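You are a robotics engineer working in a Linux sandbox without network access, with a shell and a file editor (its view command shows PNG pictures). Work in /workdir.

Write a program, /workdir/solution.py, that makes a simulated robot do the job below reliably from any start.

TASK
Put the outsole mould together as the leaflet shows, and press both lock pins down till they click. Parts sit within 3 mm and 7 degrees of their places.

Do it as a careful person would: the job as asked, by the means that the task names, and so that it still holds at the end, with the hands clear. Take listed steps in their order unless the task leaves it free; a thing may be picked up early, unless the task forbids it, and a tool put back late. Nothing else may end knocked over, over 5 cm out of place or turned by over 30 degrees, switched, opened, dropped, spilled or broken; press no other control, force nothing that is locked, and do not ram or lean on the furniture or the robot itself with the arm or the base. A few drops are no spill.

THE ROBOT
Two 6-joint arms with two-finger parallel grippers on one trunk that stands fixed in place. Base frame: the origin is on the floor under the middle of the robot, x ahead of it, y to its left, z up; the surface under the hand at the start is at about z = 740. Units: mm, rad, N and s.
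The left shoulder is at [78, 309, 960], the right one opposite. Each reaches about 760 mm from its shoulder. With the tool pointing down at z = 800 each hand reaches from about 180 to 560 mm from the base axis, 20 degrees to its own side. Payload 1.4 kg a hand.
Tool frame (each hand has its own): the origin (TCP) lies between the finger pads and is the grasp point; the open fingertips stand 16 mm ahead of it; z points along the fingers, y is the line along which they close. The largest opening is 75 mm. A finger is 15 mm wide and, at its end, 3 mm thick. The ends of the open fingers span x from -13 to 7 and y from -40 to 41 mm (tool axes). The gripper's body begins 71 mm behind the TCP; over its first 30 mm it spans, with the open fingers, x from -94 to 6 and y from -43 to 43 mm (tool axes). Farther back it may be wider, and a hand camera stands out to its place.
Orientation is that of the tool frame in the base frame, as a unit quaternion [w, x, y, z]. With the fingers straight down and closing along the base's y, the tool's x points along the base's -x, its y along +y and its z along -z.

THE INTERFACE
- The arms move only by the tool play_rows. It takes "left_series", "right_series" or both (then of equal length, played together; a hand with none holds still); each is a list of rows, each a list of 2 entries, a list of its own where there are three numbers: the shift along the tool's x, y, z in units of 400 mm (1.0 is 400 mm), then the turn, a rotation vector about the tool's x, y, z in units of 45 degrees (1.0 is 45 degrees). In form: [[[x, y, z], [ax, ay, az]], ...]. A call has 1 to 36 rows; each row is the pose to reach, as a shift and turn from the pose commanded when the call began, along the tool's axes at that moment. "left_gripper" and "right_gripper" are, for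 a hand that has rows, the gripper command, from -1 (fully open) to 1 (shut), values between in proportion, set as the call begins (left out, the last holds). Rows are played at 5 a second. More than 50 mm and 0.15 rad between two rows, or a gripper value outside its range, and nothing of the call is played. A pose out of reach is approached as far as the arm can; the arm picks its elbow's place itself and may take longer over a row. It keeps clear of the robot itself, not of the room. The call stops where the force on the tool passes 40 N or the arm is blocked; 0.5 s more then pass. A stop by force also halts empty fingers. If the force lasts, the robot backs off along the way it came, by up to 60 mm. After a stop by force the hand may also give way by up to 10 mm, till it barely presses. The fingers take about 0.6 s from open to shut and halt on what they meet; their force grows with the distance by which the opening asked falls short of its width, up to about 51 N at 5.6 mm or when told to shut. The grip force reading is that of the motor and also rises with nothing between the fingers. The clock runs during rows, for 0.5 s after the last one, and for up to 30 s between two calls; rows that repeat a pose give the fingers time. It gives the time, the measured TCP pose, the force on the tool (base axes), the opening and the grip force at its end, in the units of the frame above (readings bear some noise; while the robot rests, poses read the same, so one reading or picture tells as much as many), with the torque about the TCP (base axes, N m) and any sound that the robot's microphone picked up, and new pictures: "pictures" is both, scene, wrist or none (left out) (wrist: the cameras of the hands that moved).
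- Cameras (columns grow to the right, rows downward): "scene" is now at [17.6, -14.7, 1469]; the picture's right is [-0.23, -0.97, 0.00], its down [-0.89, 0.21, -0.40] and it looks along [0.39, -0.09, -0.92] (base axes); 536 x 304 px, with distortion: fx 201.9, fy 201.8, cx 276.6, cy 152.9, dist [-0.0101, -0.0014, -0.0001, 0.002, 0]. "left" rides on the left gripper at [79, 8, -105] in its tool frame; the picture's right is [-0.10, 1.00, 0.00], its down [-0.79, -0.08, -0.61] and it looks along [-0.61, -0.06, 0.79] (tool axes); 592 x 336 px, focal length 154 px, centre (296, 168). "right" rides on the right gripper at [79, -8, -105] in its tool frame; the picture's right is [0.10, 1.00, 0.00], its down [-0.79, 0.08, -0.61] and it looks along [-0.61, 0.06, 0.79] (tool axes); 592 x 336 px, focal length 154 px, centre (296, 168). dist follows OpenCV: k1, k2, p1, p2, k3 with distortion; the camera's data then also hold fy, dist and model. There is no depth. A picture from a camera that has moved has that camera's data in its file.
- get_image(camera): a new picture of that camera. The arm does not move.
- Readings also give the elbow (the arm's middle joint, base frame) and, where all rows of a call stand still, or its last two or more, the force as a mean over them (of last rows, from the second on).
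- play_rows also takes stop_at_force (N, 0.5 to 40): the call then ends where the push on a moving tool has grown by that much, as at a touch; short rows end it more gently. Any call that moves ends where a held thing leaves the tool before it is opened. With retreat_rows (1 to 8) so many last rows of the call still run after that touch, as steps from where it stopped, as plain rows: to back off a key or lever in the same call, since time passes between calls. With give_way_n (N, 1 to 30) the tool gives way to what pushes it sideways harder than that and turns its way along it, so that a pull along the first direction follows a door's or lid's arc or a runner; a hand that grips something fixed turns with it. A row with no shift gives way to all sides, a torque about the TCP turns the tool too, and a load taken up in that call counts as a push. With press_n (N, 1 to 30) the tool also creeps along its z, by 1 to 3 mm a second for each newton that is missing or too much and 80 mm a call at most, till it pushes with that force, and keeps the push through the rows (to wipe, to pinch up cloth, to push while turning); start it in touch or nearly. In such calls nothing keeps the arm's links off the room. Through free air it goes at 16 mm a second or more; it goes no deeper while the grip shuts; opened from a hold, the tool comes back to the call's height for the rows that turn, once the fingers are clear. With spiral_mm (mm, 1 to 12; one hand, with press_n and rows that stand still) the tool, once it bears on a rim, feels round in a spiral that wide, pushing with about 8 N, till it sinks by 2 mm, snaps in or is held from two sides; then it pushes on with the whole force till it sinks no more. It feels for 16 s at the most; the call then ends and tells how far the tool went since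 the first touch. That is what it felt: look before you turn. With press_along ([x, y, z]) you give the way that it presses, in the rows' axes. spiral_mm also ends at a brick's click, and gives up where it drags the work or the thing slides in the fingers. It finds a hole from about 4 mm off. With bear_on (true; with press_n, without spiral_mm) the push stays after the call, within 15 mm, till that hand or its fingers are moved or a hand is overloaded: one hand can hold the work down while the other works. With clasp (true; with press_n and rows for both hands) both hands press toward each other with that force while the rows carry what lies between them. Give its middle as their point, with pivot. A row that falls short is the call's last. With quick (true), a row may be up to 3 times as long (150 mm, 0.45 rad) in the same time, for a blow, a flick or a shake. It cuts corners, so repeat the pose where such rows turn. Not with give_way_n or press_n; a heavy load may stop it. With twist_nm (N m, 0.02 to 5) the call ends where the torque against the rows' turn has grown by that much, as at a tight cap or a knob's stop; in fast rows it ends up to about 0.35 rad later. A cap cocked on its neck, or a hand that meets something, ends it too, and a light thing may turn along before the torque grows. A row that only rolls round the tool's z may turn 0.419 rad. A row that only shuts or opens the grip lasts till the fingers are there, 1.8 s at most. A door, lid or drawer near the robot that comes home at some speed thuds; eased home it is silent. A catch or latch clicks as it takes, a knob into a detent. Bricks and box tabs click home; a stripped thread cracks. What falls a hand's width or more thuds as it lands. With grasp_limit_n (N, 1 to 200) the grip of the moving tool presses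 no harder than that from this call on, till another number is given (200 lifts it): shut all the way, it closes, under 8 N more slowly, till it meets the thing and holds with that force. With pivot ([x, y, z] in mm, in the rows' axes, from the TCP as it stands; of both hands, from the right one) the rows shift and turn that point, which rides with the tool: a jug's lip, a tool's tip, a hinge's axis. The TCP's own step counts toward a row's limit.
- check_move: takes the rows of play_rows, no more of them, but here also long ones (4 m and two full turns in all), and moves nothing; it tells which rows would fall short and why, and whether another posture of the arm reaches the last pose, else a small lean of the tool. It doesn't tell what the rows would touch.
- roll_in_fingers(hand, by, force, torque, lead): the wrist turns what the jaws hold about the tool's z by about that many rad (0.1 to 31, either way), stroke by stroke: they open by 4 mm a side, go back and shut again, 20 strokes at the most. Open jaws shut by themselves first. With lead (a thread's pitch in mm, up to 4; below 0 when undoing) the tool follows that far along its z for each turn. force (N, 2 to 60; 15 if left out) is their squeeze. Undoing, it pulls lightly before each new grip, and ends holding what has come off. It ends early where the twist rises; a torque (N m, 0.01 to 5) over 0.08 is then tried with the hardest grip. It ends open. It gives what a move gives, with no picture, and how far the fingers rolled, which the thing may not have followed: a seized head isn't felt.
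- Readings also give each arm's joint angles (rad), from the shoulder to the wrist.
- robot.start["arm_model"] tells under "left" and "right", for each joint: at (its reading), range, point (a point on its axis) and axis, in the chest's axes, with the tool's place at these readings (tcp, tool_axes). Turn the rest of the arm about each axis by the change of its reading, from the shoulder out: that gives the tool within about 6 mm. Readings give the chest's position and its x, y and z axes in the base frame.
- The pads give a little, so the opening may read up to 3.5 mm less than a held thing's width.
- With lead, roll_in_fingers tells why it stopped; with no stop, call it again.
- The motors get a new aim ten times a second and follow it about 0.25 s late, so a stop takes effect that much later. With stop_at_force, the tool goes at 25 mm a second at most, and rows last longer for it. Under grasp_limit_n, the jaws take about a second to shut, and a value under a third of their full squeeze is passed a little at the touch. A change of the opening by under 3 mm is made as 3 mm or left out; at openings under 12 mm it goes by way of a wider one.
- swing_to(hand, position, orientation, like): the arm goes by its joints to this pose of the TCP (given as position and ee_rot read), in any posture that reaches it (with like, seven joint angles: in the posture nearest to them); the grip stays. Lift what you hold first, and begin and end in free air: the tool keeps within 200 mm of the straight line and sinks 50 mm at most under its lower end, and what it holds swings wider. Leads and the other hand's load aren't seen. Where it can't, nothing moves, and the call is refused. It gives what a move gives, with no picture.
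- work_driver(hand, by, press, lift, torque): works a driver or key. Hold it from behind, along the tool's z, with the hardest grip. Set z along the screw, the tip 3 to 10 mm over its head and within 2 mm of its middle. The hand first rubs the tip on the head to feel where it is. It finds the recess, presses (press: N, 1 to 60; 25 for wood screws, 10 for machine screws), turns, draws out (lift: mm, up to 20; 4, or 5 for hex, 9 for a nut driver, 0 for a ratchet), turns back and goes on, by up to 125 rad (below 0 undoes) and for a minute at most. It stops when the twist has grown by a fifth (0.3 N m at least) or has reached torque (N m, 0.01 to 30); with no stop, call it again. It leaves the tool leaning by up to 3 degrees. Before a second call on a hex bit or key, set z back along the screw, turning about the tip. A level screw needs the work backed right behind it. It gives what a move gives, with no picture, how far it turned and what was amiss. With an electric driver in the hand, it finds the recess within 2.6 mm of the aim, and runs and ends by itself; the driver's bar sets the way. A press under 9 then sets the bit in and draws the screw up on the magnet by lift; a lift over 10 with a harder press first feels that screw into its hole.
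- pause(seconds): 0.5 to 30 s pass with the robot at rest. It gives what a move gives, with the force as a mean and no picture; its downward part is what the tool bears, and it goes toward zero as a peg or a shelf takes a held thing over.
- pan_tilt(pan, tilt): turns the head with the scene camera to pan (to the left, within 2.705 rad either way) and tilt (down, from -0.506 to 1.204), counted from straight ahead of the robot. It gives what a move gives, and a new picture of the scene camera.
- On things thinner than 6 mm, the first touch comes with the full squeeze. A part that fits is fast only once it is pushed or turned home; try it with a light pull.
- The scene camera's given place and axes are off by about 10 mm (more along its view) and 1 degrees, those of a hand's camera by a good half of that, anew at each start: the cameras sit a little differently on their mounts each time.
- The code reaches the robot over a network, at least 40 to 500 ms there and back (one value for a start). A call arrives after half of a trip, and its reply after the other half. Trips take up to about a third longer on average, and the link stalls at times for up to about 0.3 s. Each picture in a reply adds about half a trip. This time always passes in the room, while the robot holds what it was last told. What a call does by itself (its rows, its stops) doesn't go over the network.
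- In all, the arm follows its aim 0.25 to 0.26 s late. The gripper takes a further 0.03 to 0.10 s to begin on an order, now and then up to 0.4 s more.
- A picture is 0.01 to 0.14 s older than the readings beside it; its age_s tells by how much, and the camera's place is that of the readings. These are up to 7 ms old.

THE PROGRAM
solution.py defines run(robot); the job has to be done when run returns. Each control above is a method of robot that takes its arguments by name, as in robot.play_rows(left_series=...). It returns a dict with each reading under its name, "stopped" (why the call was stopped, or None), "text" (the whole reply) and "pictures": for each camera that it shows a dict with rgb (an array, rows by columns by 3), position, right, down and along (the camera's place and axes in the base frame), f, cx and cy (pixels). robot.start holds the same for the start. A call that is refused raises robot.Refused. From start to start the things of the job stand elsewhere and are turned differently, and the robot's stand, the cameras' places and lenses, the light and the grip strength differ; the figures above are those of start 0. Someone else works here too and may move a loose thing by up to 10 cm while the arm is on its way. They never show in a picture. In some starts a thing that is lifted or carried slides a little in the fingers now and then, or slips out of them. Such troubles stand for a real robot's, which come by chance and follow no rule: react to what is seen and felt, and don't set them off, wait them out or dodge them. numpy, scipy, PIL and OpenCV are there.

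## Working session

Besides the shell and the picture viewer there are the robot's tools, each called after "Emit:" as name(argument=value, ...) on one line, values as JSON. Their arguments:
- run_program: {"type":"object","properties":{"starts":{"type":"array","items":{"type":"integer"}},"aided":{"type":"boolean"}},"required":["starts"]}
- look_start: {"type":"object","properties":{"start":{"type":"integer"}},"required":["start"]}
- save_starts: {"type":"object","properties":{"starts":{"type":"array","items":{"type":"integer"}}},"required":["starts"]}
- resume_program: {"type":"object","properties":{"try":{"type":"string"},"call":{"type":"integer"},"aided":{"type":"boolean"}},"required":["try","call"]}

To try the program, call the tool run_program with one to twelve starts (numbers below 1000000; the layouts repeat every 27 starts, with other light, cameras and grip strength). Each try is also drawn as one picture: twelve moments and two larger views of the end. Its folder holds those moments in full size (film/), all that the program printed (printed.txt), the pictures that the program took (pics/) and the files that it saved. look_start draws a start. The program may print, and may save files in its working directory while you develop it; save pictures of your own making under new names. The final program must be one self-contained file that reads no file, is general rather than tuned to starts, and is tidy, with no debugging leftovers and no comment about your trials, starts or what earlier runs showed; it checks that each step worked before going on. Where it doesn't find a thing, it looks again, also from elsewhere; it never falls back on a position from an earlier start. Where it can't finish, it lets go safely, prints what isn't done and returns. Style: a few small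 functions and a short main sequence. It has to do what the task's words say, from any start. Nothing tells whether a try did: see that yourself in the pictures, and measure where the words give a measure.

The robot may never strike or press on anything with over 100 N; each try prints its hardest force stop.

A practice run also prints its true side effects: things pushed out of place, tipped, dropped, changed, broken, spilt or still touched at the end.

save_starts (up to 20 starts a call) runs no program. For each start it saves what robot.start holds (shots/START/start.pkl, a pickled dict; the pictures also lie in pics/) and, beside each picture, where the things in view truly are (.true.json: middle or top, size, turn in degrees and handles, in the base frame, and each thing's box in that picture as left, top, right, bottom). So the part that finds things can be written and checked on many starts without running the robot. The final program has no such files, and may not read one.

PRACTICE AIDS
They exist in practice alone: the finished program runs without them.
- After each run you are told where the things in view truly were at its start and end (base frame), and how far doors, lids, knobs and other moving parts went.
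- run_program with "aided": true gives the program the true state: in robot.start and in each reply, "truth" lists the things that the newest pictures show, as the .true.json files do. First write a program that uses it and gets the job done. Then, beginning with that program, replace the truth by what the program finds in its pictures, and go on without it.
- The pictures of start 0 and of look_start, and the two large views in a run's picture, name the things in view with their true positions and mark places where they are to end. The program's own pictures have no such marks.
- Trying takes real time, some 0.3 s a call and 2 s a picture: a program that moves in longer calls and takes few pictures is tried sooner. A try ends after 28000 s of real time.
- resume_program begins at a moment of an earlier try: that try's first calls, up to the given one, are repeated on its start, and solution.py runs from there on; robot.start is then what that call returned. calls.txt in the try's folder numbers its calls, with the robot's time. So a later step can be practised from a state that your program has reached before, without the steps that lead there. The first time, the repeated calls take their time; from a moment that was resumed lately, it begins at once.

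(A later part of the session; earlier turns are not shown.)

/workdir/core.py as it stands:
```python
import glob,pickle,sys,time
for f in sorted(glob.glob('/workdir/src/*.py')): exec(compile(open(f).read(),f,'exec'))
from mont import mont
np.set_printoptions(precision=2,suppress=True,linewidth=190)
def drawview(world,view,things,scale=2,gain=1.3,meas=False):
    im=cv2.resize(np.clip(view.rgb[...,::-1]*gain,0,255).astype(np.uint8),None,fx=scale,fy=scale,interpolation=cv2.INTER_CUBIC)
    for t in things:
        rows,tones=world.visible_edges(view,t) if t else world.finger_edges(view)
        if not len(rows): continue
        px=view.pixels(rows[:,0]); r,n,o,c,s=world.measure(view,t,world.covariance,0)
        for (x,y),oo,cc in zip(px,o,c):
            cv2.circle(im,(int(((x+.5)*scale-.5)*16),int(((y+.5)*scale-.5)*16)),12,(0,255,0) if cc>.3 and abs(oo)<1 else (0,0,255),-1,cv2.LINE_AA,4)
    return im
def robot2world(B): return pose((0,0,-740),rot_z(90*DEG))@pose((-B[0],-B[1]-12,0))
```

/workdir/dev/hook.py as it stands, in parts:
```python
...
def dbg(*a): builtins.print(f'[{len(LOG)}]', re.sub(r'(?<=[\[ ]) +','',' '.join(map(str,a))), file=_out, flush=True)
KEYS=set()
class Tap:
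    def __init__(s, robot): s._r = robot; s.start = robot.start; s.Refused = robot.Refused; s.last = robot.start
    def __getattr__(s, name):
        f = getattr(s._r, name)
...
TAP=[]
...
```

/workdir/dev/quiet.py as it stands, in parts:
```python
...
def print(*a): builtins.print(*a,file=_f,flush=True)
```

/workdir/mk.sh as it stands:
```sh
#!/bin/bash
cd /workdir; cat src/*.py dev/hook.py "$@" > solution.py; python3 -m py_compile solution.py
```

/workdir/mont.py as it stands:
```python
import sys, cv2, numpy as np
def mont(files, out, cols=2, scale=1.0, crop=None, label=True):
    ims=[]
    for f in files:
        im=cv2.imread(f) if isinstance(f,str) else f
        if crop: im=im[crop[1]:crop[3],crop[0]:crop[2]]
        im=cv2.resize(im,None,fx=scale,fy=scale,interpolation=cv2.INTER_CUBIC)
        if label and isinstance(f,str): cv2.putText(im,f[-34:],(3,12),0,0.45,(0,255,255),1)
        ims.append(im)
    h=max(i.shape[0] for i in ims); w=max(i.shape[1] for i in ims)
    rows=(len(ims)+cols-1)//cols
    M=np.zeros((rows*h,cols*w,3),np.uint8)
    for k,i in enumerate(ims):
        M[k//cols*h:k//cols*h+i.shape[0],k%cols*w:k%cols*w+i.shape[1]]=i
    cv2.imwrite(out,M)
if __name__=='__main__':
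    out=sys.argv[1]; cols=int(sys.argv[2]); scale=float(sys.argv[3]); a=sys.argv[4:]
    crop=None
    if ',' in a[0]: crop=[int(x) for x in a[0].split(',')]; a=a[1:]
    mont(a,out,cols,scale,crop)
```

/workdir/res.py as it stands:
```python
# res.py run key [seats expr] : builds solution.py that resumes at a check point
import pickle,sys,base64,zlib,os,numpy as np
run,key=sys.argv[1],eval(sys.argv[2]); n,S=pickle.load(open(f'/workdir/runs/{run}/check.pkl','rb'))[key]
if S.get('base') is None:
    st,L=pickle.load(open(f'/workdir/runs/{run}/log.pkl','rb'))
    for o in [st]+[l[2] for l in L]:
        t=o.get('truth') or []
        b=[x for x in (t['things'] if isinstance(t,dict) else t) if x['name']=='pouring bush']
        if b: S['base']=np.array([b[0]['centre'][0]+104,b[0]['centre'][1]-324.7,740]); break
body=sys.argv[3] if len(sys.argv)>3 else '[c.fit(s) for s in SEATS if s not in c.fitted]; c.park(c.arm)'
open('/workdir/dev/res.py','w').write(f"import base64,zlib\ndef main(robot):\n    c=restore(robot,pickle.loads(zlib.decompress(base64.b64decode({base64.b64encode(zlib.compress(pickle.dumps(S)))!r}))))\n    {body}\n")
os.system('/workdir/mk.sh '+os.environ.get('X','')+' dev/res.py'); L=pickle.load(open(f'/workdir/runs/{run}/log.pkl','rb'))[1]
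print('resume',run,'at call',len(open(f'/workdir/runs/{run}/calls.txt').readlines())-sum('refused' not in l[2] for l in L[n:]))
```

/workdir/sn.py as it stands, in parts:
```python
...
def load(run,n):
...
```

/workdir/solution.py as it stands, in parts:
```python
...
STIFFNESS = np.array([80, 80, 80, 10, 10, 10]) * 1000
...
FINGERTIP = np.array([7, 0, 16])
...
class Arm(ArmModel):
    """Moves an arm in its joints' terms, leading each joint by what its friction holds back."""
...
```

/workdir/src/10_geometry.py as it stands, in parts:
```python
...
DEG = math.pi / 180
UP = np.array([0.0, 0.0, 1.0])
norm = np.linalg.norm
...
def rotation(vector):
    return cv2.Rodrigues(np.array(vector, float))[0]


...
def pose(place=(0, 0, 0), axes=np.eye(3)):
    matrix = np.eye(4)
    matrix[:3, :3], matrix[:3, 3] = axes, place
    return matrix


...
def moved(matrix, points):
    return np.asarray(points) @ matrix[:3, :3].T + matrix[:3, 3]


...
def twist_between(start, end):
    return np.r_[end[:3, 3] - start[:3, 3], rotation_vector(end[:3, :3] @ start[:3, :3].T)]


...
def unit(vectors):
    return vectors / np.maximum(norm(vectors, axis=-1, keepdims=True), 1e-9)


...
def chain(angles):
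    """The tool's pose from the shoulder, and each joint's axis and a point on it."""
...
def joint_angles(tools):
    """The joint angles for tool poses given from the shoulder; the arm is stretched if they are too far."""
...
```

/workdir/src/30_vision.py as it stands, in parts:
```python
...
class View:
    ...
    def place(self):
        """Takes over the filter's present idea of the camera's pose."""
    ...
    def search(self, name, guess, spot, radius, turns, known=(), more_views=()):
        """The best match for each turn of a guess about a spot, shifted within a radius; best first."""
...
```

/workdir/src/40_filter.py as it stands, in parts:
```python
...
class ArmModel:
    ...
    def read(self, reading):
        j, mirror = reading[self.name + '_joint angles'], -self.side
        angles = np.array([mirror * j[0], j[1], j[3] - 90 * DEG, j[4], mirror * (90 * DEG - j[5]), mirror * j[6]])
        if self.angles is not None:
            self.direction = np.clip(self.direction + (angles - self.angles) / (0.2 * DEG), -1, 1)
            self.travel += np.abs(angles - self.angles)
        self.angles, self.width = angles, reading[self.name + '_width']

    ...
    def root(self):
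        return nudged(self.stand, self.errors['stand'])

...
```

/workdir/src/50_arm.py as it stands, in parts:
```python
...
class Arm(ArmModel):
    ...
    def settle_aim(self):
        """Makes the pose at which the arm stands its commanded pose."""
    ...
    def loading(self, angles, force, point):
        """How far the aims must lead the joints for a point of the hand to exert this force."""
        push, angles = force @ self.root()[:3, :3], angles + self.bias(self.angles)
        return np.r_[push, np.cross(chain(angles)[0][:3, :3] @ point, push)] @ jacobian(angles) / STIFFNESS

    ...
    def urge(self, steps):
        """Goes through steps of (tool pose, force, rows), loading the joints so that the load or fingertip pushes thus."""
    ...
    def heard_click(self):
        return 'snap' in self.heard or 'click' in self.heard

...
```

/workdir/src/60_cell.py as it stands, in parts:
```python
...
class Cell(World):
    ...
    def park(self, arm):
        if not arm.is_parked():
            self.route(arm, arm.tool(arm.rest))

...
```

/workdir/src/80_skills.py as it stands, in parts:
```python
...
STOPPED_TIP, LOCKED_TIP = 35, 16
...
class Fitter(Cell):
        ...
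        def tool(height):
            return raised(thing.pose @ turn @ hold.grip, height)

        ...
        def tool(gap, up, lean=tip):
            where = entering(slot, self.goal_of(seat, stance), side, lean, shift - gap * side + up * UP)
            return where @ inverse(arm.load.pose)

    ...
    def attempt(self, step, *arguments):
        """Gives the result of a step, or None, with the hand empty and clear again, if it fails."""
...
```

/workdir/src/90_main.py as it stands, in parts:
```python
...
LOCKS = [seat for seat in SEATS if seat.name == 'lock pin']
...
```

```bash
cd /workdir && cat > t_blk2.py <<'E'
from core import *
import glob,re,sys
np.set_printoptions(precision=3,suppress=True,linewidth=200)
R=[]
for run in sorted(sum([glob.glob('runs/'+a) for a in sys.argv[1:]],[])):
    try: K=pickle.load(open(run+'/kin.pkl','rb')); st,L=pickle.load(open(run+'/log.pkl','rb'))
    except Exception as e: continue
    last={}
    for k in K:
        n,name,aim0,ang,F,_,t=k
        prev=last.get(name); last[name]=(ang,t,F)
        if n==0 or L[n-1][0]!='play_rows' or prev is None: continue
        ser=L[n-1][1].get(name+'_series'); o=L[n-1][2]
        if not ser: continue
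        stop=o['stopped']; row=len(ser)
        if stop:
            m=re.search(r'row (\d+)',stop); row=int(m[1]) if m else row
        T0=chain(aim0)[0]; s=ser[row-1]; T=T0@pose(np.array(s[0])*400,rotation(np.array(s[1])*45*DEG))
        aim=joint_angles(T); ref=prev[0] if stop else ang
        tw=twist_between(chain(ref)[0],T); step=twist_between(T0,T)
        if (stop and 'blocked' in stop) or (norm(tw[:3])>85 and not stop):
            R.append((bool(stop),run[5:],n,row,len(ser),norm(tw[:3]),norm(tw[3:]),aim-ref,norm(step[:3]),norm((chain(ang)[0]-chain(prev[0])[0])[:3,3]),t-prev[1],ref[2],prev[2][2] if stop else F[2]))
for r in sorted(R,key=lambda r:(r[0],r[5])):
    print('STOP' if r[0] else '    ',r[1],r[2],f'row{r[3]}/{r[4]} d{r[5]:.0f} r{r[6]:.2f}',np.round(r[7],3),f'step{r[8]:.0f} moved{r[9]:.1f} dt{r[10]:.1f} q3 {r[11]:.2f} F{r[12]:.0f}')
E
python3 t_blk2.py '084_*' '085_*' '083_*' | cut -c1-200
```

```text
     083_start28 821 row4/4 d85 r0.24 [-0.002  0.112  0.061  0.067 -0.001 -0.004] step20 moved3.2 dt1.5 q3 -0.33 F17
     083_start30 973 row4/4 d86 r0.25 [-0.001  0.074  0.037  0.136 -0.008 -0.001] step38 moved1.9 dt1.4 q3 -0.40 F9
     083_start36 795 row4/4 d86 r0.23 [-0.004  0.111  0.057  0.06  -0.01  -0.006] step21 moved17.5 dt1.5 q3 -0.46 F18
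     083_start36 820 row4/4 d86 r0.23 [-0.002  0.117  0.058  0.056  0.002 -0.002] step22 moved2.6 dt1.7 q3 -0.49 F17
     084_start30 1047 row4/4 d86 r0.25 [ 0.004  0.08   0.041  0.128  0.01  -0.001] step25 moved3.0 dt1.5 q3 -0.62 F9
     083_start39 1251 row4/4 d86 r0.15 [-0.     0.145  0.062 -0.052 -0.    -0.001] step20 moved1.6 dt1.5 q3 -0.48 F24
     084_start30 1015 row4/4 d87 r0.25 [-0.001  0.1    0.056  0.09  -0.004 -0.004] step30 moved13.0 dt1.4 q3 -0.63 F16
     083_start41 960 row4/4 d88 r0.28 [-0.001  0.1    0.066  0.114  0.014 -0.004] step19 moved5.6 dt1.7 q3 -0.42 F17
     084_start56 1272 row4/4 d88 r0.24 [0.009 0.099 0.07  0.072 0.015 0.004] step15 moved4.8 dt1.3 q3 -0.63 F16
     083_start28 859 row4/4 d91 r0.26 [-0.001  0.092  0.061  0.108  0.003  0.   ] step9 moved0.9 dt1.5 q3 -0.43 F15
     084_start39 779 row4/4 d91 r0.25 [-0.006  0.109  0.047  0.092 -0.015 -0.006] step33 moved4.3 dt1.5 q3 -0.71 F13
     083_start41 961 row4/4 d92 r0.29 [0.002 0.106 0.064 0.119 0.015 0.002] step18 moved16.1 dt1.8 q3 -0.43 F15
     084_start30 1063 row4/4 d92 r0.27 [ 0.004  0.074  0.06   0.138 -0.003 -0.003] step27 moved2.5 dt1.4 q3 -0.64 F10
     083_start28 822 row4/4 d92 r0.27 [-0.003  0.113  0.071  0.086  0.    -0.007] step10 moved1.5 dt1.4 q3 -0.31 F18
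     083_start41 921 row4/4 d93 r0.26 [0.001 0.106 0.054 0.103 0.005 0.001] step23 moved8.7 dt1.7 q3 -0.43 F15
     084_start58 839 row4/4 d94 r0.23 [0.01  0.128 0.049 0.05  0.018 0.012] step22 moved4.3 dt1.9 q3 -0.66 F18
     084_start69 1063 row4/4 d94 r0.26 [0.    0.132 0.072 0.053 0.004 0.004] step16 moved4.2 dt1.6 q3 -0.64 F20
     083_start39 1201 row4/4 d95 r0.24 [-0.001  0.11   0.052  0.074 -0.008 -0.006] step15 moved2.3 dt1.5 q3 -0.32 F17
     084_start65 915 row4/4 d96 r0.26 [0.002 0.123 0.057 0.082 0.011 0.007] step27 moved2.3 dt1.8 q3 -0.72 F18
     083_start28 842 row4/4 d96 r0.26 [0.003 0.111 0.055 0.095 0.004 0.005] step31 moved3.9 dt1.5 q3 -0.45 F15
     083_start39 1227 row4/4 d96 r0.28 [-0.005  0.093  0.056  0.131 -0.012 -0.002] step34 moved3.6 dt1.5 q3 -0.46 F13
     084_start56 1273 row4/4 d97 r0.27 [0.01  0.111 0.07  0.092 0.019 0.001] step17 moved9.1 dt1.4 q3 -0.60 F16
     084_start69 1082 row4/4 d97 r0.27 [-0.004  0.119  0.072  0.077  0.002 -0.008] step25 moved2.4 dt1.6 q3 -0.63 F18
     085_start30 68 row4/4 d97 r0.27 [-0.002  0.099  0.053  0.113 -0.001 -0.003] step16 moved0.8 dt1.3 q3 -0.71 F14
     085_start30 12 row4/4 d98 r0.27 [-0.     0.092  0.059  0.117 -0.004 -0.003] step15 moved1.4 dt1.5 q3 -0.62 F12
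     085_start30 48 row4/4 d98 r0.27 [ 0.     0.094  0.049  0.13  -0.004 -0.002] step16 moved0.7 dt1.6 q3 -0.60 F13
     083_start41 938 row4/4 d98 r0.28 [0.001 0.107 0.063 0.113 0.005 0.005] step21 moved3.1 dt1.7 q3 -0.42 F16
     083_start28 823 row4/4 d99 r0.30 [-0.003  0.124  0.065  0.114  0.    -0.004] step23 moved18.1 dt1.5 q3 -0.31 F19
     084_start39 780 row4/4 d100 r0.28 [-0.006  0.107  0.063  0.111 -0.018 -0.007] step12 moved1.9 dt1.6 q3 -0.68 F16
     085_start30 31 row4/4 d101 r0.27 [-0.004  0.096  0.059  0.12  -0.006 -0.003] step19 moved0.8 dt1.4 q3 -0.62 F12
     084_start30 1032 row4/4 d101 r0.28 [-0.     0.099  0.059  0.124  0.004 -0.003] step23 moved4.3 dt1.4 q3 -0.72 F14
     083_start28 878 row4/4 d103 r0.29 [-0.002  0.116  0.06   0.112  0.001 -0.004] step24 moved1.1 dt1.6 q3 -0.44 F17
     084_start65 916 row4/4 d103 r0.29 [0.004 0.128 0.064 0.099 0.011 0.008] step11 moved1.9 dt1.8 q3 -0.68 F17
     083_start36 822 row4/4 d104 r0.27 [-0.003  0.142  0.073  0.056  0.007 -0.001] step29 moved6.3 dt1.5 q3 -0.43 F22
     084_start69 1064 row4/4 d105 r0.29 [-0.002  0.148  0.075  0.064  0.008  0.003] step27 moved19.3 dt1.6 q3 -0.63 F22
     083_start41 922 row4/4 d106 r0.32 [0.002 0.105 0.069 0.148 0.014 0.002] step18 moved1.7 dt1.7 q3 -0.43 F16
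     084_start69 1083 row4/4 d106 r0.31 [-0.003  0.126  0.079  0.107 -0.    -0.006] step14 moved2.4 dt1.6 q3 -0.61 F17
     084_start58 861 row4/4 d109 r0.30 [ 0.004  0.134  0.063  0.105 -0.003  0.001] step30 moved2.6 dt1.9 q3 -0.65 F20
     084_start58 840 row4/4 d109 r0.30 [0.01  0.13  0.072 0.096 0.023 0.012] step21 moved1.5 dt1.7 q3 -0.64 F20
     083_start28 843 row4/4 d110 r0.32 [0.002 0.105 0.076 0.142 0.004 0.008] step19 moved2.3 dt1.4 q3 -0.45 F16
     084_start56 1274 row4/4 d110 r0.31 [0.01  0.128 0.075 0.103 0.025 0.002] step20 moved9.5 dt1.4 q3 -0.57 F19
     083_start39 1228 row4/4 d112 r0.32 [-0.005  0.11   0.065  0.147 -0.015 -0.002] step16 moved2.7 dt1.5 q3 -0.45 F16
     083_start28 860 row4/4 d113 r0.31 [-0.001  0.126  0.067  0.122  0.    -0.002] step21 moved4.8 dt1.5 q3 -0.44 F18
     085_start30 32 row4/4 d113 r0.31 [-0.004  0.11   0.06   0.141 -0.007 -0.001] step12 moved1.9 dt1.4 q3 -0.61 F16
     085_start30 13 row4/4 d114 r0.31 [ 0.002  0.111  0.061  0.143 -0.006 -0.003] step17 moved2.6 dt1.5 q3 -0.61 F15
     084_start58 862 row4/4 d115 r0.33 [ 0.004  0.133  0.075  0.119 -0.003  0.   ] step8 moved0.3 dt1.9 q3 -0.63 F19
     084_start39 781 row4/4 d115 r0.33 [-0.008  0.123  0.071  0.136 -0.023 -0.008] step30 moved17.8 dt1.5 q3 -0.68 F16
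     083_start41 939 row4/4 d118 r0.35 [0.004 0.129 0.079 0.138 0.009 0.   ] step21 moved1.7 dt1.8 q3 -0.42 F20
     084_start69 1084 row4/4 d119 r0.35 [-0.002  0.148  0.078  0.123 -0.003 -0.006] step16 moved3.3 dt1.6 q3 -0.59 F23
     085_start30 49 row4/4 d119 r0.32 [-0.     0.129  0.054  0.134 -0.001 -0.002] step23 moved3.0 dt1.4 q3 -0.61 F16
     083_start41 940 row4/4 d120 r0.37 [ 0.005  0.128  0.075  0.166  0.009 -0.004] step9 moved4.1 dt1.7 q3 -0.40 F19
     083_start39 1202 row4/4 d121 r0.30 [-0.002  0.132  0.075  0.097 -0.014 -0.006] step26 moved1.1 dt1.5 q3 -0.32 F20
     083_start28 879 row4/4 d121 r0.34 [-0.002  0.134  0.077  0.127  0.005 -0.003] step20 moved1.5 dt1.5 q3 -0.44 F20
     083_start28 880 row4/4 d124 r0.36 [-0.001  0.126  0.086  0.144  0.005 -0.003] step17 moved16.8 dt1.4 q3 -0.44 F19
     085_start30 70 row4/4 d124 r0.33 [-0.002  0.135  0.062  0.133  0.005 -0.001] step6 moved5.7 dt1.4 q3 -0.68 F18
     085_start30 69 row4/4 d124 r0.33 [-0.004  0.141  0.054  0.135  0.002 -0.003] step30 moved4.8 dt1.6 q3 -0.69 F20
     084_start58 863 row4/4 d125 r0.37 [ 0.002  0.148  0.07   0.155  0.001 -0.   ] step28 moved19.4 dt1.8 q3 -0.62 F20
     083_start28 861 row4/4 d126 r0.37 [ 0.     0.129  0.082  0.163 -0.003 -0.004] step21 moved4.6 dt1.5 q3 -0.42 F18
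     084_start65 917 row4/4 d126 r0.35 [0.005 0.154 0.092 0.105 0.015 0.006] step26 moved3.5 dt1.8 q3 -0.71 F22
     085_start30 50 row4/4 d127 r0.34 [-0.001  0.128  0.071  0.14   0.001 -0.002] step8 moved0.6 dt1.3 q3 -0.59 F19
     084_start69 1085 row4/4 d128 r0.38 [-0.001  0.164  0.077  0.139  0.002 -0.006] step23 moved16.5 dt1.7 q3 -0.58 F23
     084_start58 841 row4/4 d132 r0.35 [0.013 0.165 0.083 0.105 0.026 0.013] step26 moved3.6 dt1.8 q3 -0.64 F25
     084_start65 918 row4/4 d133 r0.38 [0.004 0.169 0.08  0.129 0.015 0.006] step9 moved2.9 dt1.8 q3 -0.65 F22
     083_start39 1229 row4/4 d134 r0.39 [-0.006  0.131  0.081  0.18  -0.018 -0.001] step24 moved2.0 dt1.5 q3 -0.45 F18
     085_start30 51 row4/4 d139 r0.36 [ 0.     0.147  0.073  0.14   0.004 -0.001] step13 moved1.3 dt1.4 q3 -0.58 F19
     083_start39 1203 row4/4 d139 r0.36 [-0.008  0.153  0.083  0.119 -0.017 -0.008] step21 moved2.6 dt1.5 q3 -0.31 F22
     084_start58 842 row4/4 d139 r0.38 [0.013 0.169 0.094 0.112 0.03  0.015] step10 moved1.6 dt1.8 q3 -0.62 F26
     083_start41 941 row4/4 d140 r0.41 [ 0.005  0.163  0.085  0.165  0.006 -0.001] step24 moved5.2 dt1.9 q3 -0.41 F24
     084_start65 919 row4/4 d143 r0.41 [0.004 0.176 0.092 0.144 0.012 0.006] step25 moved17.5 dt1.7 q3 -0.66 F26
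     085_start30 52 row4/4 d146 r0.37 [0.    0.162 0.078 0.127 0.01  0.001] step8 moved0.8 dt1.4 q3 -0.59 F22
     083_start28 862 row4/4 d148 r0.42 [ 0.001  0.167  0.09   0.162 -0.002 -0.001] step23 moved2.7 dt1.4 q3 -0.43 F23
     083_start39 1204 row4/4 d150 r0.39 [-0.01   0.164  0.091  0.129 -0.024 -0.01 ] step19 moved8.3 dt1.5 q3 -0.31 F25
     085_start30 71 row4/4 d152 r0.38 [-0.001  0.178  0.076  0.122 -0.001 -0.002] step33 moved5.5 dt1.4 q3 -0.66 F25
STOP 084_start30 1064 row4/4 d110 r0.31 [ 0.006  0.087  0.084  0.141 -0.004 -0.003] step18 moved7.8 dt1.8 q3 -0.64 F10
STOP 084_start30 1078 row4/4 d110 r0.32 [-0.003  0.088  0.081  0.148  0.007  0.005] step26 moved5.7 dt1.9 q3 -0.64 F12
STOP 083_start30 990 row4/4 d111 r0.31 [0.004 0.107 0.045 0.157 0.004 0.006] step38 moved11.5 dt1.8 q3 -0.39 F8
STOP 083_start30 974 row4/4 d112 r0.33 [-0.002  0.073  0.075  0.183 -0.    -0.001] step27 moved2.5 dt1.9 q3 -0.40 F9
STOP 083_start30 1004 row4/4 d113 r0.31 [0.    0.103 0.064 0.138 0.009 0.007] step30 moved12.4 dt1.9 q3 -0.35 F8
STOP 084_start30 1048 row4/4 d118 r0.33 [-0.003  0.126  0.049  0.156  0.004 -0.002] step33 moved9.8 dt1.9 q3 -0.62 F9
STOP 085_start30 14 row4/4 d121 r0.32 [ 0.005  0.131  0.056  0.132 -0.004 -0.002] step9 moved16.4 dt1.9 q3 -0.61 F15
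STOP 085_start30 33 row4/4 d125 r0.33 [-0.003  0.127  0.074  0.128 -0.002  0.001] step13 moved18.2 dt1.9 q3 -0.61 F16
STOP 083_start41 923 row4/4 d131 r0.40 [0.002 0.131 0.089 0.183 0.015 0.002] step25 moved7.5 dt2.3 q3 -0.43 F16
STOP 084_start30 1033 row4/4 d133 r0.37 [ 0.     0.147  0.06   0.164  0.002 -0.003] step32 moved10.0 dt1.9 q3 -0.72 F14
STOP 083_start28 844 row4/4 d142 r0.41 [-0.001  0.154  0.09   0.168  0.003  0.008] step32 moved7.4 dt2.0 q3 -0.45 F16
STOP 083_start41 942 row4/4 d149 r0.43 [0.005 0.157 0.118 0.155 0.004 0.01 ] step9 moved7.9 dt2.2 q3 -0.41 F24
STOP 083_start39 1230 row4/4 d152 r0.44 [-0.007  0.15   0.097  0.193 -0.02  -0.001] step18 moved7.3 dt2.0 q3 -0.45 F18
STOP 084_start58 843 row4/4 d161 r0.42 [0.015 0.212 0.094 0.114 0.034 0.016] step22 moved9.5 dt1.8 q3 -0.62 F26
STOP 083_start28 863 row4/4 d161 r0.46 [-0.001  0.16   0.127  0.175  0.003  0.001] step16 moved9.9 dt2.0 q3 -0.43 F23
STOP 085_start30 53 row4/4 d167 r0.41 [0.    0.179 0.107 0.124 0.012 0.003] step21 moved6.7 dt1.9 q3 -0.59 F22
STOP 083_start39 1205 row4/4 d168 r0.41 [-0.012  0.192  0.111  0.105 -0.028 -0.011] step19 moved18.0 dt1.8 q3 -0.31 F25
```

```bash
cd /workdir; cat > dev/x_press.py <<'E'

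def _touch(s,tool):
    axes=tool[:3,:3]
    def f(force):
        torques = s.loading(s.angles, force, FINGERTIP) * STIFFNESS / 1000
        drift = moved(s.tool(s.angles - s.errors['sag'] * torques) - tool, FINGERTIP) * (1, 1, 0)
        return pose(moved(s.tool(), FINGERTIP) - drift - axes @ FINGERTIP, axes), drift
    return f
def lag(s):
    tw=twist_between(chain(s.angles)[0],chain(s.aim)[0]); return f'd{norm(tw[:3]):.0f} r{norm(tw[3:]):.2f}'
def settle_on(s,tool):
    f=_touch(s,tool); force=np.zeros(3)
    for _ in range(3):
        touch,drift=f(force); before,force=force,force-3*UP-0.2*drift
        s.urge([(touch,before,1),(touch,force,3)])
    return f,force
def shoves(peaks,hold=2):
    def bear(s,tool):
        f,force=settle_on(s,tool)
        for peak in peaks:
            if s.heard_click(): break
            touch,drift=f(force); before,force=force,force-0.2*drift
            top=force*(1,1,0)-peak*UP; n=int(peak/4)
            s.urge([(touch,before,1),(touch,top,n),(touch,top,hold),(touch,force,n)]); dbg('== shove',peak,hold,lag(s),TAP[0].last['text'].split('\n')[0][:150])
        s.urge([(s.tool(), force, 1), (s.tool(), 0 * UP, 4)])
    return bear
def leaning(cap):
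    def bear(s,tool):
        f,force=settle_on(s,tool); outwards=unit(tool[:3,2]*(1,1,0))
        while force[2]>-33 and not s.heard_click():
            touch,drift=f(force); before,force=force,force-3*UP-0.2*drift
            lead,relief=(s.loading(s.angles,push,FINGERTIP)[1:4].sum() for push in (force,-outwards))
            force=force+outwards*max(lead-cap,0)/relief
            s.urge([(touch,before,1),(touch,force,3)]); dbg('== lean',np.round(force,1),lag(s))
        s.urge([(s.tool(), force, 1), (s.tool(), 0 * UP, 1+int(norm(force)/3))])
    return bear
def experiment(c,variants):
    seat=LOCKS[1]; clicked=False
    for name,bear in variants:
        dbg('======',name); Arm.bear_down=bear
        clicked=c.attempt(c.press,seat) or clicked
        if clicked: c.fitted[seat].pose=pose((*seat.place[:2],LOCKED_TIP))
    c.park(c.arm)
E
X=dev/x_press.py python3 res.py 084_start30 "('press',1)" "experiment(c,[('shove',shoves((18,22,26,30,34))),('shove2',shoves((22,26,30,34))),('shove hold',shoves((26,30),8)),('lean',leaning(0.23))])"
```

```text
resume 084_start30 at call 1067
```

Emit:
resume_program(try="084_start30", call=1067, aided=true)

```text
start 30: the program ran to its end; ended at 2186 s after 80 calls; force stops 1, the hardest at 40 N; side effects: none; picture: runs/086_start30/film.png
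truly, at the start (base frame, mm): heel tread plate middle [488.0, -467.0, 752.0], turned 100.0 degrees; arch tread plate middle [397.0, -370.0, 747.0], turned -170.0 degrees; ball tread plate middle [498.0, -324.0, 747.0], turned 2.0 degrees; toe tread plate middle [617.0, -387.0, 747.0], turned 166.0 degrees; size stamp middle [517.0, -251.0, 750.0], turned 77.0 degrees; heel filler middle [574.0, -310.0, 745.0], turned -144.0 degrees; mould frame middle [484.0, -87.0, 751.0], turned -92.0 degrees; mould lid middle [540.0, 111.0, 755.0], turned 2.0 degrees; guide pin middle [667.0, 235.0, 782.0], turned -90.0 degrees; air vent middle [453.0, 235.0, 776.0], turned -90.0 degrees; guide pin middle [627.0, 235.0, 782.0], turned -90.0 degrees; air vent middle [419.0, 235.0, 776.0], turned -90.0 degrees; pouring bush middle [493.0, 235.0, 779.0], turned -90.0 degrees; lock pin middle [393.0, 29.0, 750.0], turned 109.0 degrees; lock pin middle [696.0, 323.0, 750.0], turned -152.0 degrees; yellow sandal middle [477.0, 495.0, 760.0], turned -5.0 degrees
truly, at the end (base frame, mm): mould frame middle [596.0, -90.0, 779.0], turned -90.0 degrees; mould lid middle [597.0, -90.0, 805.0], turned -90.0 degrees; guide pin middle [597.0, 4.0, 780.0], turned -124.0 degrees; air vent middle [597.0, -148.0, 800.0], turned -135.0 degrees; guide pin middle [597.0, -184.0, 780.0], turned -124.0 degrees; air vent middle [597.0, -24.0, 800.0], turned -149.0 degrees; pouring bush middle [597.0, -54.0, 803.0], turned -119.0 degrees; lock pin middle [597.0, -209.0, 786.0], turned -176.0 degrees; lock pin middle [597.0, 29.0, 786.0], turned -143.0 degrees; yellow sandal middle [477.0, 495.0, 760.0], turned -5.0 degrees; shoe box right lid wing middle [431.0, 673.0, 741.0], turned to 0.0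 degrees (shut 90.0, open 0.0); shoe box lid flap middle [552.0, 580.0, 741.0], turned to 0.0 degrees (shut 90.0, open 0.0); buckle pack middle [627.0, 495.0, 751.0], turned -82.0 degrees; shoe box lid middle [552.0, 676.0, 741.0], turned to 0.0 degrees (shut 90.0, open 0.0)
truly, parts that move: shoe box right lid wing turns from 90 (shut) to 0 (open) degrees: 0 at the start, 0 to 0 on the way, 0 at the end; shoe box lid flap turns from 90 (shut) to 0 (open) degrees: 0 at the start, 0 to 0 on the way, 0 at the end; shoe box right back ear turns from 90 (shut) to 0 (open) degrees: 0 at the start, 0 to 0 on the way, 0 at the end; shoe box lid turns from 90 (shut) to 0 (open) degrees: 0 at the start, 0 to 0 on the way, 0 at the end
```

```bash
cd /workdir && grep -v "glide\|look" runs/086_start30/out.txt | sed 's/G(-94[^ ]* //; s/V(-6[^ ]* //' | cut -c1-190
```

```text
[0] ====== shove
[0] == press lock pin [-119. 0. 35.] yaw 0.0 up [0. 0.] true err [-0.3 -0. 2. ] yaw -52 tilt 1
[7]  urge lag [0.9 1.3 3.7] [0.5 -0.2 0. ] F [0.9 3.5 2.1] T [-120.7 -4.7 114.1] L(-119,0,34)t1 
[8]  urge lag [-1. -2.6 -3. ] [-0.8 0.3 0. ] F [-4.4 -10. 1.6] T [-122. -6.5 111.1] L(-119,0,34)t1 
[9]  urge lag [-1.2 -2.2 -0.6] [-0.6 0.3 -0. ] F [3.7 5. 6.4] T [-122.6 -7. 110.5] L(-119,1,34)t1 
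[10]  urge lag [-0.8 -1.6 -0.8] [-0.3 0.2 -0. ] F [1.2 0.1 9.4] T [-122.7 -7.3 109.6] L(-119,1,34)t1 
[11]  urge lag [-2. -0.5 -0.2] [-0.2 0.3 0.1] F [-2.5 -4.6 6.9] T [-124.3 -7. 109.4] L(-119,1,34)t1 
[11] == shove 18 2 d59 r0.16 t: 2076.6
[12]  urge lag [0.9 2.6 -1.3] [0.2 -0.1 -0. ] F [-4.1 -7.4 8.7] T [-121.4 -3.9 108.1] L(-118,2,33)t5 
[12] == shove 22 2 d69 r0.18 t: 2079.8
[13]  urge lag [-2.1 -3.8 -11.2] [-1.3 0.5 0.1] F [1.2 2.5 4.2] T [-124.2 -10.2 96.8] L(-119,-1,19)t3 
[13] == shove 26 2 d50 r0.15 t: 2083.6
[14] STOPPED stopped in row 11 (left hand): the arm was blocked (hand on something outside); the commanded pose is now the measured one
[14] SOUND heard: snap
[15] TROUBLE the left arm fell short: stopped in row 11 (left hand): the arm was blocked (hand on something outside); the commanded pose is now the measured one
[17] == pressed True lock pin [-119. 0. 16.] yaw 0.0 up [0. 0.] true err [-0.3 -0. 1. ] yaw -52 tilt 1 L(-119,0,16)t1 
[17] ====== shove2
[17] == press lock pin [-119. 0. 16.] yaw 0.0 up [0. 0.] true err [-0.3 -0. 1. ] yaw -52 tilt 1
[24]  urge lag [-0.9 0.4 1. ] [-0. 0. 0.] F [-0.3 1.3 0.7] T [-122.7 -5.3 93.5] L(-119,0,16)t1 
[25]  urge lag [-1.4 -0.8 -0.1] [-0.6 0.3 0. ] F [-4.3 -8.3 2.2] T [-122.3 -4.7 93.4] L(-119,0,16)t1 
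[26]  urge lag [-1.5 -1.2 -0.8] [-0.4 0.2 0.1] F [2.9 7. 5.7] T [-122.8 -6. 92.5] L(-119,0,16)t1 
[27]  urge lag [-0.3 -1.2 -0.9] [-0.2 0.1 -0. ] F [-2.9 -3.1 7.7] T [-122. -7.1 91.6] L(-119,0,16)t1 
[28]  urge lag [-0.3 -0.5 0.9] [-0.2 0. -0. ] F [1.2 3. 8.8] T [-122.6 -7.4 92.5] L(-119,0,16)t0 
[28] == shove 22 2 d64 r0.17 t: 2107.9
[29] STOPPED stopped in row 9 (left hand): the arm was blocked (hand on something outside); the commanded pose is now the measured one
[30] TROUBLE the left arm fell short: stopped in row 9 (left hand): the arm was blocked (hand on something outside); the commanded pose is now the measured one
[32] == pressed False lock pin [-119. 0. 35.] yaw 0.0 up [0. 0.] true err [-0.3 -0. 20. ] yaw -52 tilt 0 L(-119,0,16)t0 
[32] ====== shove hold
[32] == press lock pin [-119. 0. 16.] yaw 0.0 up [0. 0.] true err [-0.3 -0. 1. ] yaw -52 tilt 0
[51]  urge lag [-0.3 -0.3 0.6] [0.1 -0.1 -0. ] F [0.9 1.2 1.7] T [-122.2 -6.5 93.3] L(-119,0,16)t0 
[52]  urge lag [-1.1 -1.8 0.5] [-0.4 0.2 0.1] F [0.7 2.3 3.9] T [-122.1 -5.6 93.8] L(-119,0,16)t0 
[53]  urge lag [-1. -2.1 -1.7] [-0.6 0.3 -0. ] F [3.3 5.7 6.5] T [-122.4 -6.7 92.1] L(-119,0,16)t0 
[54]  urge lag [-0.7 -1.4 -0.4] [-0.3 0.1 -0. ] F [-2.8 -5.1 7.2] T [-122.5 -7. 91.6] L(-119,0,16)t0 
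[55]  urge lag [0.2 -0.6 0.8] [-0.1 0.1 -0.2] F [1.2 4. 8.3] T [-122.1 -7.3 92.4] L(-119,0,16)t0 
[55] == shove 26 8 d59 r0.16 t: 2145.9
[56] STOPPED stopped in row 9 (left hand): the arm was blocked (hand on something outside); the commanded pose is now the measured one
[57] TROUBLE the left arm fell short: stopped in row 9 (left hand): the arm was blocked (hand on something outside); the commanded pose is now the measured one
[59] == pressed False lock pin [-119. 0. 35.] yaw 0.0 up [0. 0.] true err [-0.3 -0. 20. ] yaw -52 tilt 0 L(-119,0,16)t0 
[59] ====== lean
[59] == press lock pin [-119. 0. 16.] yaw 0.0 up [0. 0.] true err [-0.3 -0. 1. ] yaw -52 tilt 0
[65]  urge lag [0.6 1. 2.4] [0.3 -0.1 0. ] F [2.8 4.3 3.7] T [-121.1 -4.8 94.4] L(-119,0,16)t0 
[66]  urge lag [-0.8 -1. 0.1] [-0.3 0.2 0.1] F [1.1 2.9 3.5] T [-121.7 -4.9 94.5] L(-119,0,16)t0 
[67]  urge lag [-0.2 -0.5 0. ] [0.1 -0. 0. ] F [3.4 6. 4.8] T [-121.7 -5.3 94.5] L(-119,0,16)t0 
[68]  urge lag [-0.6 -0.5 -2.2] [-0.2 0.1 0.1] F [0.2 -0.7 7.4] T [-122.6 -6.4 92.3] L(-119,0,16)t0 
[69]  urge lag [0.3 0.2 -0.1] [0.4 -0.2 0. ] F [0.6 1.8 10. ] T [-122.2 -6.9 92.3] L(-119,0,16)t0 
[69] == lean [0.9 1.6 -12. ] d79 r0.22
[70]  urge lag [0.7 1.4 0. ] [-0. 0. 0.] F [-4. -7. 14.3] T [-122. -6. 92.3] L(-119,0,16)t0 
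[70] == lean [2. 4. -15.] d99 r0.24
[71]  urge lag [0.6 1.2 0.1] [0.4 -0.2 0. ] F [1. -0.7 17. ] T [-122. -6.1 92.4] L(-119,0,16)t0 
[71] == lean [3.1 6.1 -18. ] d96 r0.22
[72]  urge lag [0.8 1.5 -0.8] [0.2 -0. -0.1] F [-5. -9.3 22.3] T [-121.9 -5.9 91.7] L(-119,0,16)t0 
[72] == lean [4.3 8.5 -21. ] d115 r0.24
[73]  urge lag [0.5 0.5 -1. ] [0.3 -0.1 -0.1] F [-3.5 -5.3 21.9] T [-122.1 -6.9 90.7] L(-119,0,16)t0 
[73] == lean [5.3 10.7 -24. ] d113 r0.23
[74]  urge lag [1.4 3. -1.9] [0.6 -0.2 -0. ] F [-5.8 -12.5 26.4] T [-121.3 -4.4 88.8] L(-119,0,16)t0 
[74] == lean [6.4 13. -27. ] d132 r0.25
[75]  urge lag [4.3 8.3 1.8] [2.4 -1.2 -0. ] F [-5.1 -9.5 25.6] T [-118.5 0.8 90.7] L(-119,0,16)t1 
[75] == lean [7.6 15.3 -30. ] d134 r0.26
[76] STOPPED stopped in row 1 (left hand): the force on the tool passed its limit at 40 N (the readings are from after the stop); the commanded pose is now the mea
[77] TROUBLE the left arm fell short: stopped in row 1 (left hand): the force on the tool passed its limit at 40 N (the readings are from after the stop); the commanded pose is now the measu
[79] == pressed False lock pin [-119. 0. 35.] yaw 0.0 up [0. 0.] true err [-0.3 -0. 20. ] yaw -53 tilt 0 L(-119,0,16)t0 
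```

```bash
cd /workdir && cat >> dev/x_press.py <<'E'
def quick(peaks,up=4,hold=3,ratio=0.0):
    def bear(s,tool):
        f,force=settle_on(s,tool); outwards=unit(tool[:3,2]*(1,1,0))
        for peak in peaks:
            if s.heard_click(): break
            touch,drift=f(force); before,force=force,force-0.2*drift
            top=force*(1,1,0)-peak*UP
            lead,relief=(s.loading(s.angles,push,FINGERTIP)[1:4].sum() for push in (top,-outwards))
            top=top+outwards*np.clip((lead-0.26)/relief,0,ratio*peak)
            s.urge([(touch,before,1),(touch,top,up),(touch,top,hold),(touch,force,up)]); dbg('== quick',np.round(top,1),lag(s),TAP[0].last['text'].split('\n')[0][:150])
        s.urge([(s.tool(), force, 1), (s.tool(), 0 * UP, 4)])
    return bear
def native(peaks):
    def bear(s,tool):
        f,force=settle_on(s,tool)
        for peak in peaks:
            touch,drift=f(force); before,force=force,force-0.2*drift
            top=force*(1,1,0)-peak*UP
            down=(s.root()@chain(s.aim)[0])[:3,:3].T@-UP
            s.play=functools.partial(Arm.play,s,press_n=peak,press_along=list(down))
            try: s.urge([(touch,before,1),(touch,top,6),(touch,top,12)])
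            finally: del s.play
            dbg('== native',peak,' / '.join(l for l in TAP[0].last['text'].split('\n') if not re.match('left_(pos|ee|jo|el|to|gr|wi)|right_|chest|head',l))[:500])
            s.read(s.robot.pause(seconds=0.5)); dbg('   after',force_of(s))
            s.settle_aim(); f,force=settle_on(s,tool)
        s.urge([(s.tool(), force, 1), (s.tool(), 0 * UP, 4)])
    return bear
force_of=force
E
X=dev/x_press.py python3 res.py 084_start30 "('press',1)" "experiment(c,[('quick .2',quick((18,24,30,35),4,3,.2)),('quick .2',quick((24,24,30,30),4,3,.2)),('quick 0',quick((24,24,30,30),4,3,0)),('native',native((20,26)))])"
```

```text
resume 084_start30 at call 1067
```

Emit:
resume_program(try="084_start30", call=1067, aided=true)

```text
start 30: the program ran to its end; ended at 2169 s after 66 calls; force stops 0; side effects: none; picture: runs/087_start30/film.png
truly, at the start (base frame, mm): heel tread plate middle [488.0, -467.0, 752.0], turned 100.0 degrees; arch tread plate middle [397.0, -370.0, 747.0], turned -170.0 degrees; ball tread plate middle [498.0, -324.0, 747.0], turned 2.0 degrees; toe tread plate middle [617.0, -387.0, 747.0], turned 166.0 degrees; size stamp middle [517.0, -251.0, 750.0], turned 77.0 degrees; heel filler middle [574.0, -310.0, 745.0], turned -144.0 degrees; mould frame middle [484.0, -87.0, 751.0], turned -92.0 degrees; mould lid middle [540.0, 111.0, 755.0], turned 2.0 degrees; guide pin middle [667.0, 235.0, 782.0], turned -90.0 degrees; air vent middle [453.0, 235.0, 776.0], turned -90.0 degrees; guide pin middle [627.0, 235.0, 782.0], turned -90.0 degrees; air vent middle [419.0, 235.0, 776.0], turned -90.0 degrees; pouring bush middle [493.0, 235.0, 779.0], turned -90.0 degrees; lock pin middle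 [393.0, 29.0, 750.0], turned 109.0 degrees; lock pin middle [696.0, 323.0, 750.0], turned -152.0 degrees; yellow sandal middle [477.0, 495.0, 760.0], turned -5.0 degrees
truly, at the end (base frame, mm): mould frame middle [596.0, -90.0, 779.0], turned -90.0 degrees; mould lid middle [596.0, -90.0, 805.0], turned -90.0 degrees; guide pin middle [597.0, 4.0, 780.0], turned -124.0 degrees; air vent middle [597.0, -149.0, 800.0], turned -135.0 degrees; guide pin middle [597.0, -184.0, 780.0], turned -124.0 degrees; air vent middle [597.0, -25.0, 800.0], turned -149.0 degrees; pouring bush middle [597.0, -54.0, 803.0], turned -119.0 degrees; lock pin middle [597.0, -209.0, 786.0], turned -176.0 degrees; lock pin middle [597.0, 29.0, 786.0], turned -141.0 degrees; yellow sandal middle [477.0, 495.0, 760.0], turned -5.0 degrees; shoe box right lid wing middle [431.0, 673.0, 741.0], turned to 0.0 degrees (shut 90.0, open 0.0); shoe box lid flap middle [552.0, 580.0, 741.0], turned to 0.0 degrees (shut 90.0, open 0.0); buckle pack middle [627.0, 495.0, 751.0], turned -82.0 degrees; shoe box lid middle [552.0, 676.0, 741.0], turned to 0.0 degrees (shut 90.0, open 0.0)
truly, parts that move: shoe box right lid wing turns from 90 (shut) to 0 (open) degrees: 0 at the start, 0 to 0 on the way, 0 at the end; shoe box lid flap turns from 90 (shut) to 0 (open) degrees: 0 at the start, 0 to 0 on the way, 0 at the end; shoe box right back ear turns from 90 (shut) to 0 (open) degrees: 0 at the start, 0 to 0 on the way, 0 at the end; shoe box lid turns from 90 (shut) to 0 (open) degrees: 0 at the start, 0 to 0 on the way, 0 at the end
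```

```bash
cd /workdir && grep -v "glide\|look" runs/087_start30/out.txt | sed 's/G(-94[^ ]* //; s/lag \[[^F]*//' | cut -c1-420
```

```text
[0] ====== quick .2
[0] == press lock pin [-119. 0. 35.] yaw 0.0 up [0. 0.] true err [-0.3 -0. 2. ] yaw -52 tilt 1
[7]  urge F [2.4 5.7 2. ] T [-121.5 -4.8 112.9] V(-65,1,60)t0y-149 L(-119,0,34)t1 
[8]  urge F [-1. -1.2 2.3] T [-121.6 -5.6 112.1] V(-65,1,60)t0y-149 L(-119,0,34)t1 
[9]  urge F [3.9 5.9 4.7] T [-122.1 -5.8 111.7] V(-65,1,60)t0y-149 L(-119,1,34)t1 
[10]  urge F [1.1 4. 8.7] T [-122.4 -7.1 110.5] V(-65,1,60)t0y-149 L(-119,1,34)t1 
[11]  urge F [-2.9 -4.6 6.8] T [-121.2 -5.1 109.4] V(-65,1,60)t0y-149 L(-118,2,33)t4 
[11] == quick [1.8 3.7 -18. ] d63 r0.19 t: 2076.0
[12]  urge F [-1. -2.6 8.8] T [-121.2 -3.7 109.2] V(-65,1,60)t0y-150 L(-118,2,33)t4 
[12] == quick [2.1 4.4 -24. ] d72 r0.21 t: 2079.0
[13] STOPPED stopped in row 8 (left hand): the arm was blocked (hand on something outside); the commanded pose is now the measured one
[14] TROUBLE the left arm fell short: stopped in row 8 (left hand): the arm was blocked (hand on something outside); the commanded pose is now the measured one
[16] == pressed False lock pin [-119. 0. 35.] yaw 0.0 up [0. 0.] true err [-1.3 -1. 3. ] yaw -52 tilt 2 V(-65,1,60)t0y-149 L(-118,1,33)t2 
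[16] ====== quick .2
[16] == press lock pin [-119. 0. 35.] yaw 0.0 up [0. 0.] true err [-1.3 -1. 3. ] yaw -52 tilt 2
[23]  urge F [-2.3 -4.3 0.8] T [-121.2 -4.5 114.1] V(-65,1,60)t0y-149 L(-118,1,33)t2 
[24]  urge F [3. 3.8 3.6] T [-122.3 -6.8 110.1] V(-65,1,60)t0y-149 L(-118,1,33)t2 
[25]  urge F [0.7 2.1 4.4] T [-122.7 -7.1 110.3] V(-65,1,60)t0y-149 L(-118,1,33)t2 
[26]  urge F [-1.8 -3.6 8.1] T [-122.6 -8. 109. ] V(-65,1,60)t0y-149 L(-118,1,33)t2 
[27]  urge F [2. 2.7 11. ] T [-121.6 -4.3 108.7] V(-65,1,60)t0y-150 L(-117,2,33)t6 
[27] == quick [2.6 5.5 -24. ] d73 r0.19 t: 2101.7
[28]  urge F [0.5 0.4 8.3] T [-121.6 -5.3 107.8] V(-65,1,60)t0y-150 L(-117,2,33)t5 
[28] == quick [2.5 5. -24. ] d64 r0.19 t: 2104.7
[29] STOPPED stopped in row 8 (left hand): the arm was blocked (hand on something outside); the commanded pose is now the measured one
[30] TROUBLE the left arm fell short: stopped in row 8 (left hand): the arm was blocked (hand on something outside); the commanded pose is now the measured one
[32] == pressed False lock pin [-119. 0. 35.] yaw 0.0 up [0. 0.] true err [-1.3 -1. 3. ] yaw -51 tilt 2 V(-65,1,60)t0y-149 L(-118,1,33)t2 
[32] ====== quick 0
[32] == press lock pin [-119. 0. 35.] yaw 0.0 up [0. 0.] true err [-1.3 -1. 3. ] yaw -51 tilt 2
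[43]  urge F [-3.1 -5.4 2. ] T [-121.6 -5.9 110.7] V(-65,1,60)t0y-149 L(-118,1,33)t2 
[44]  urge F [-5.4 -9.3 1.9] T [-121.5 -5.2 109.8] V(-65,1,60)t0y-149 L(-118,1,33)t2 
[45]  urge F [2.4 5.2 6.6] T [-122.3 -5.4 109.8] V(-65,1,60)t0y-149 L(-118,1,33)t2 
[46]  urge F [3.4 7.4 7.6] T [-121.9 -6.4 109.8] V(-65,1,60)t0y-149 L(-118,1,33)t2 
[47]  urge F [-0.5 -1.9 10.2] T [-123.4 -7.8 107.8] V(-65,1,60)t0y-149 L(-119,0,33)t1 
[47] == quick [0.2 0.4 -24. ] d70 r0.21 t: 2131.4
[48] SOUND heard: snap
[48]  urge F [-0.3 -0.1 7.3] T [-122.9 -8.1 93.1] V(-65,0,60)t0y-149 L(-119,0,16)t1 
[48] == quick [0.4 0.6 -24. ] d60 r0.17 t: 2134.4
[49]  urge F [-4.4 -7.8 1.5] T [-122.3 -6.7 93.6] V(-65,0,60)t0y-149 L(-119,0,16)t0 
[51] == pressed True lock pin [-119. 0. 16.] yaw 0.0 up [0. 0.] true err [-0.3 -0. 1. ] yaw -51 tilt 0 V(-65,0,60)t0y-149 L(-119,0,16)t0 
[51] ====== native
[51] == press lock pin [-119. 0. 16.] yaw 0.0 up [0. 0.] true err [-0.3 -0. 1. ] yaw -51 tilt 0
[58]  urge F [-2. -1.4 1.8] T [-122.1 -5.5 94.9] V(-65,0,60)t0y-149 L(-119,0,16)t0 
[59]  urge F [-1.1 -1.8 4.1] T [-122. -5. 95.2] V(-65,0,60)t0y-149 L(-119,0,16)t0 
[60]  urge F [-2. -5.7 3.9] T [-122.7 -5.7 94.2] V(-65,0,60)t0y-149 L(-119,0,16)t0 
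[61]  urge F [0.5 3.2 11.2] T [-122.3 -6.6 92.7] V(-65,0,60)t0y-149 L(-119,0,16)t1 
[62] STOPPED stopped in row 19 (left hand): the arm was blocked (hand on something outside); the commanded pose is now the measured one
[63] TROUBLE the left arm fell short: stopped in row 19 (left hand): the arm was blocked (hand on something outside); the commanded pose is now the measured one
[65] == pressed False lock pin [-119. 0. 35.] yaw 0.0 up [0. 0.] true err [-0.3 -0. 20. ] yaw -51 tilt 1 V(-65,0,60)t0y-149 L(-119,0,16)t1 
```

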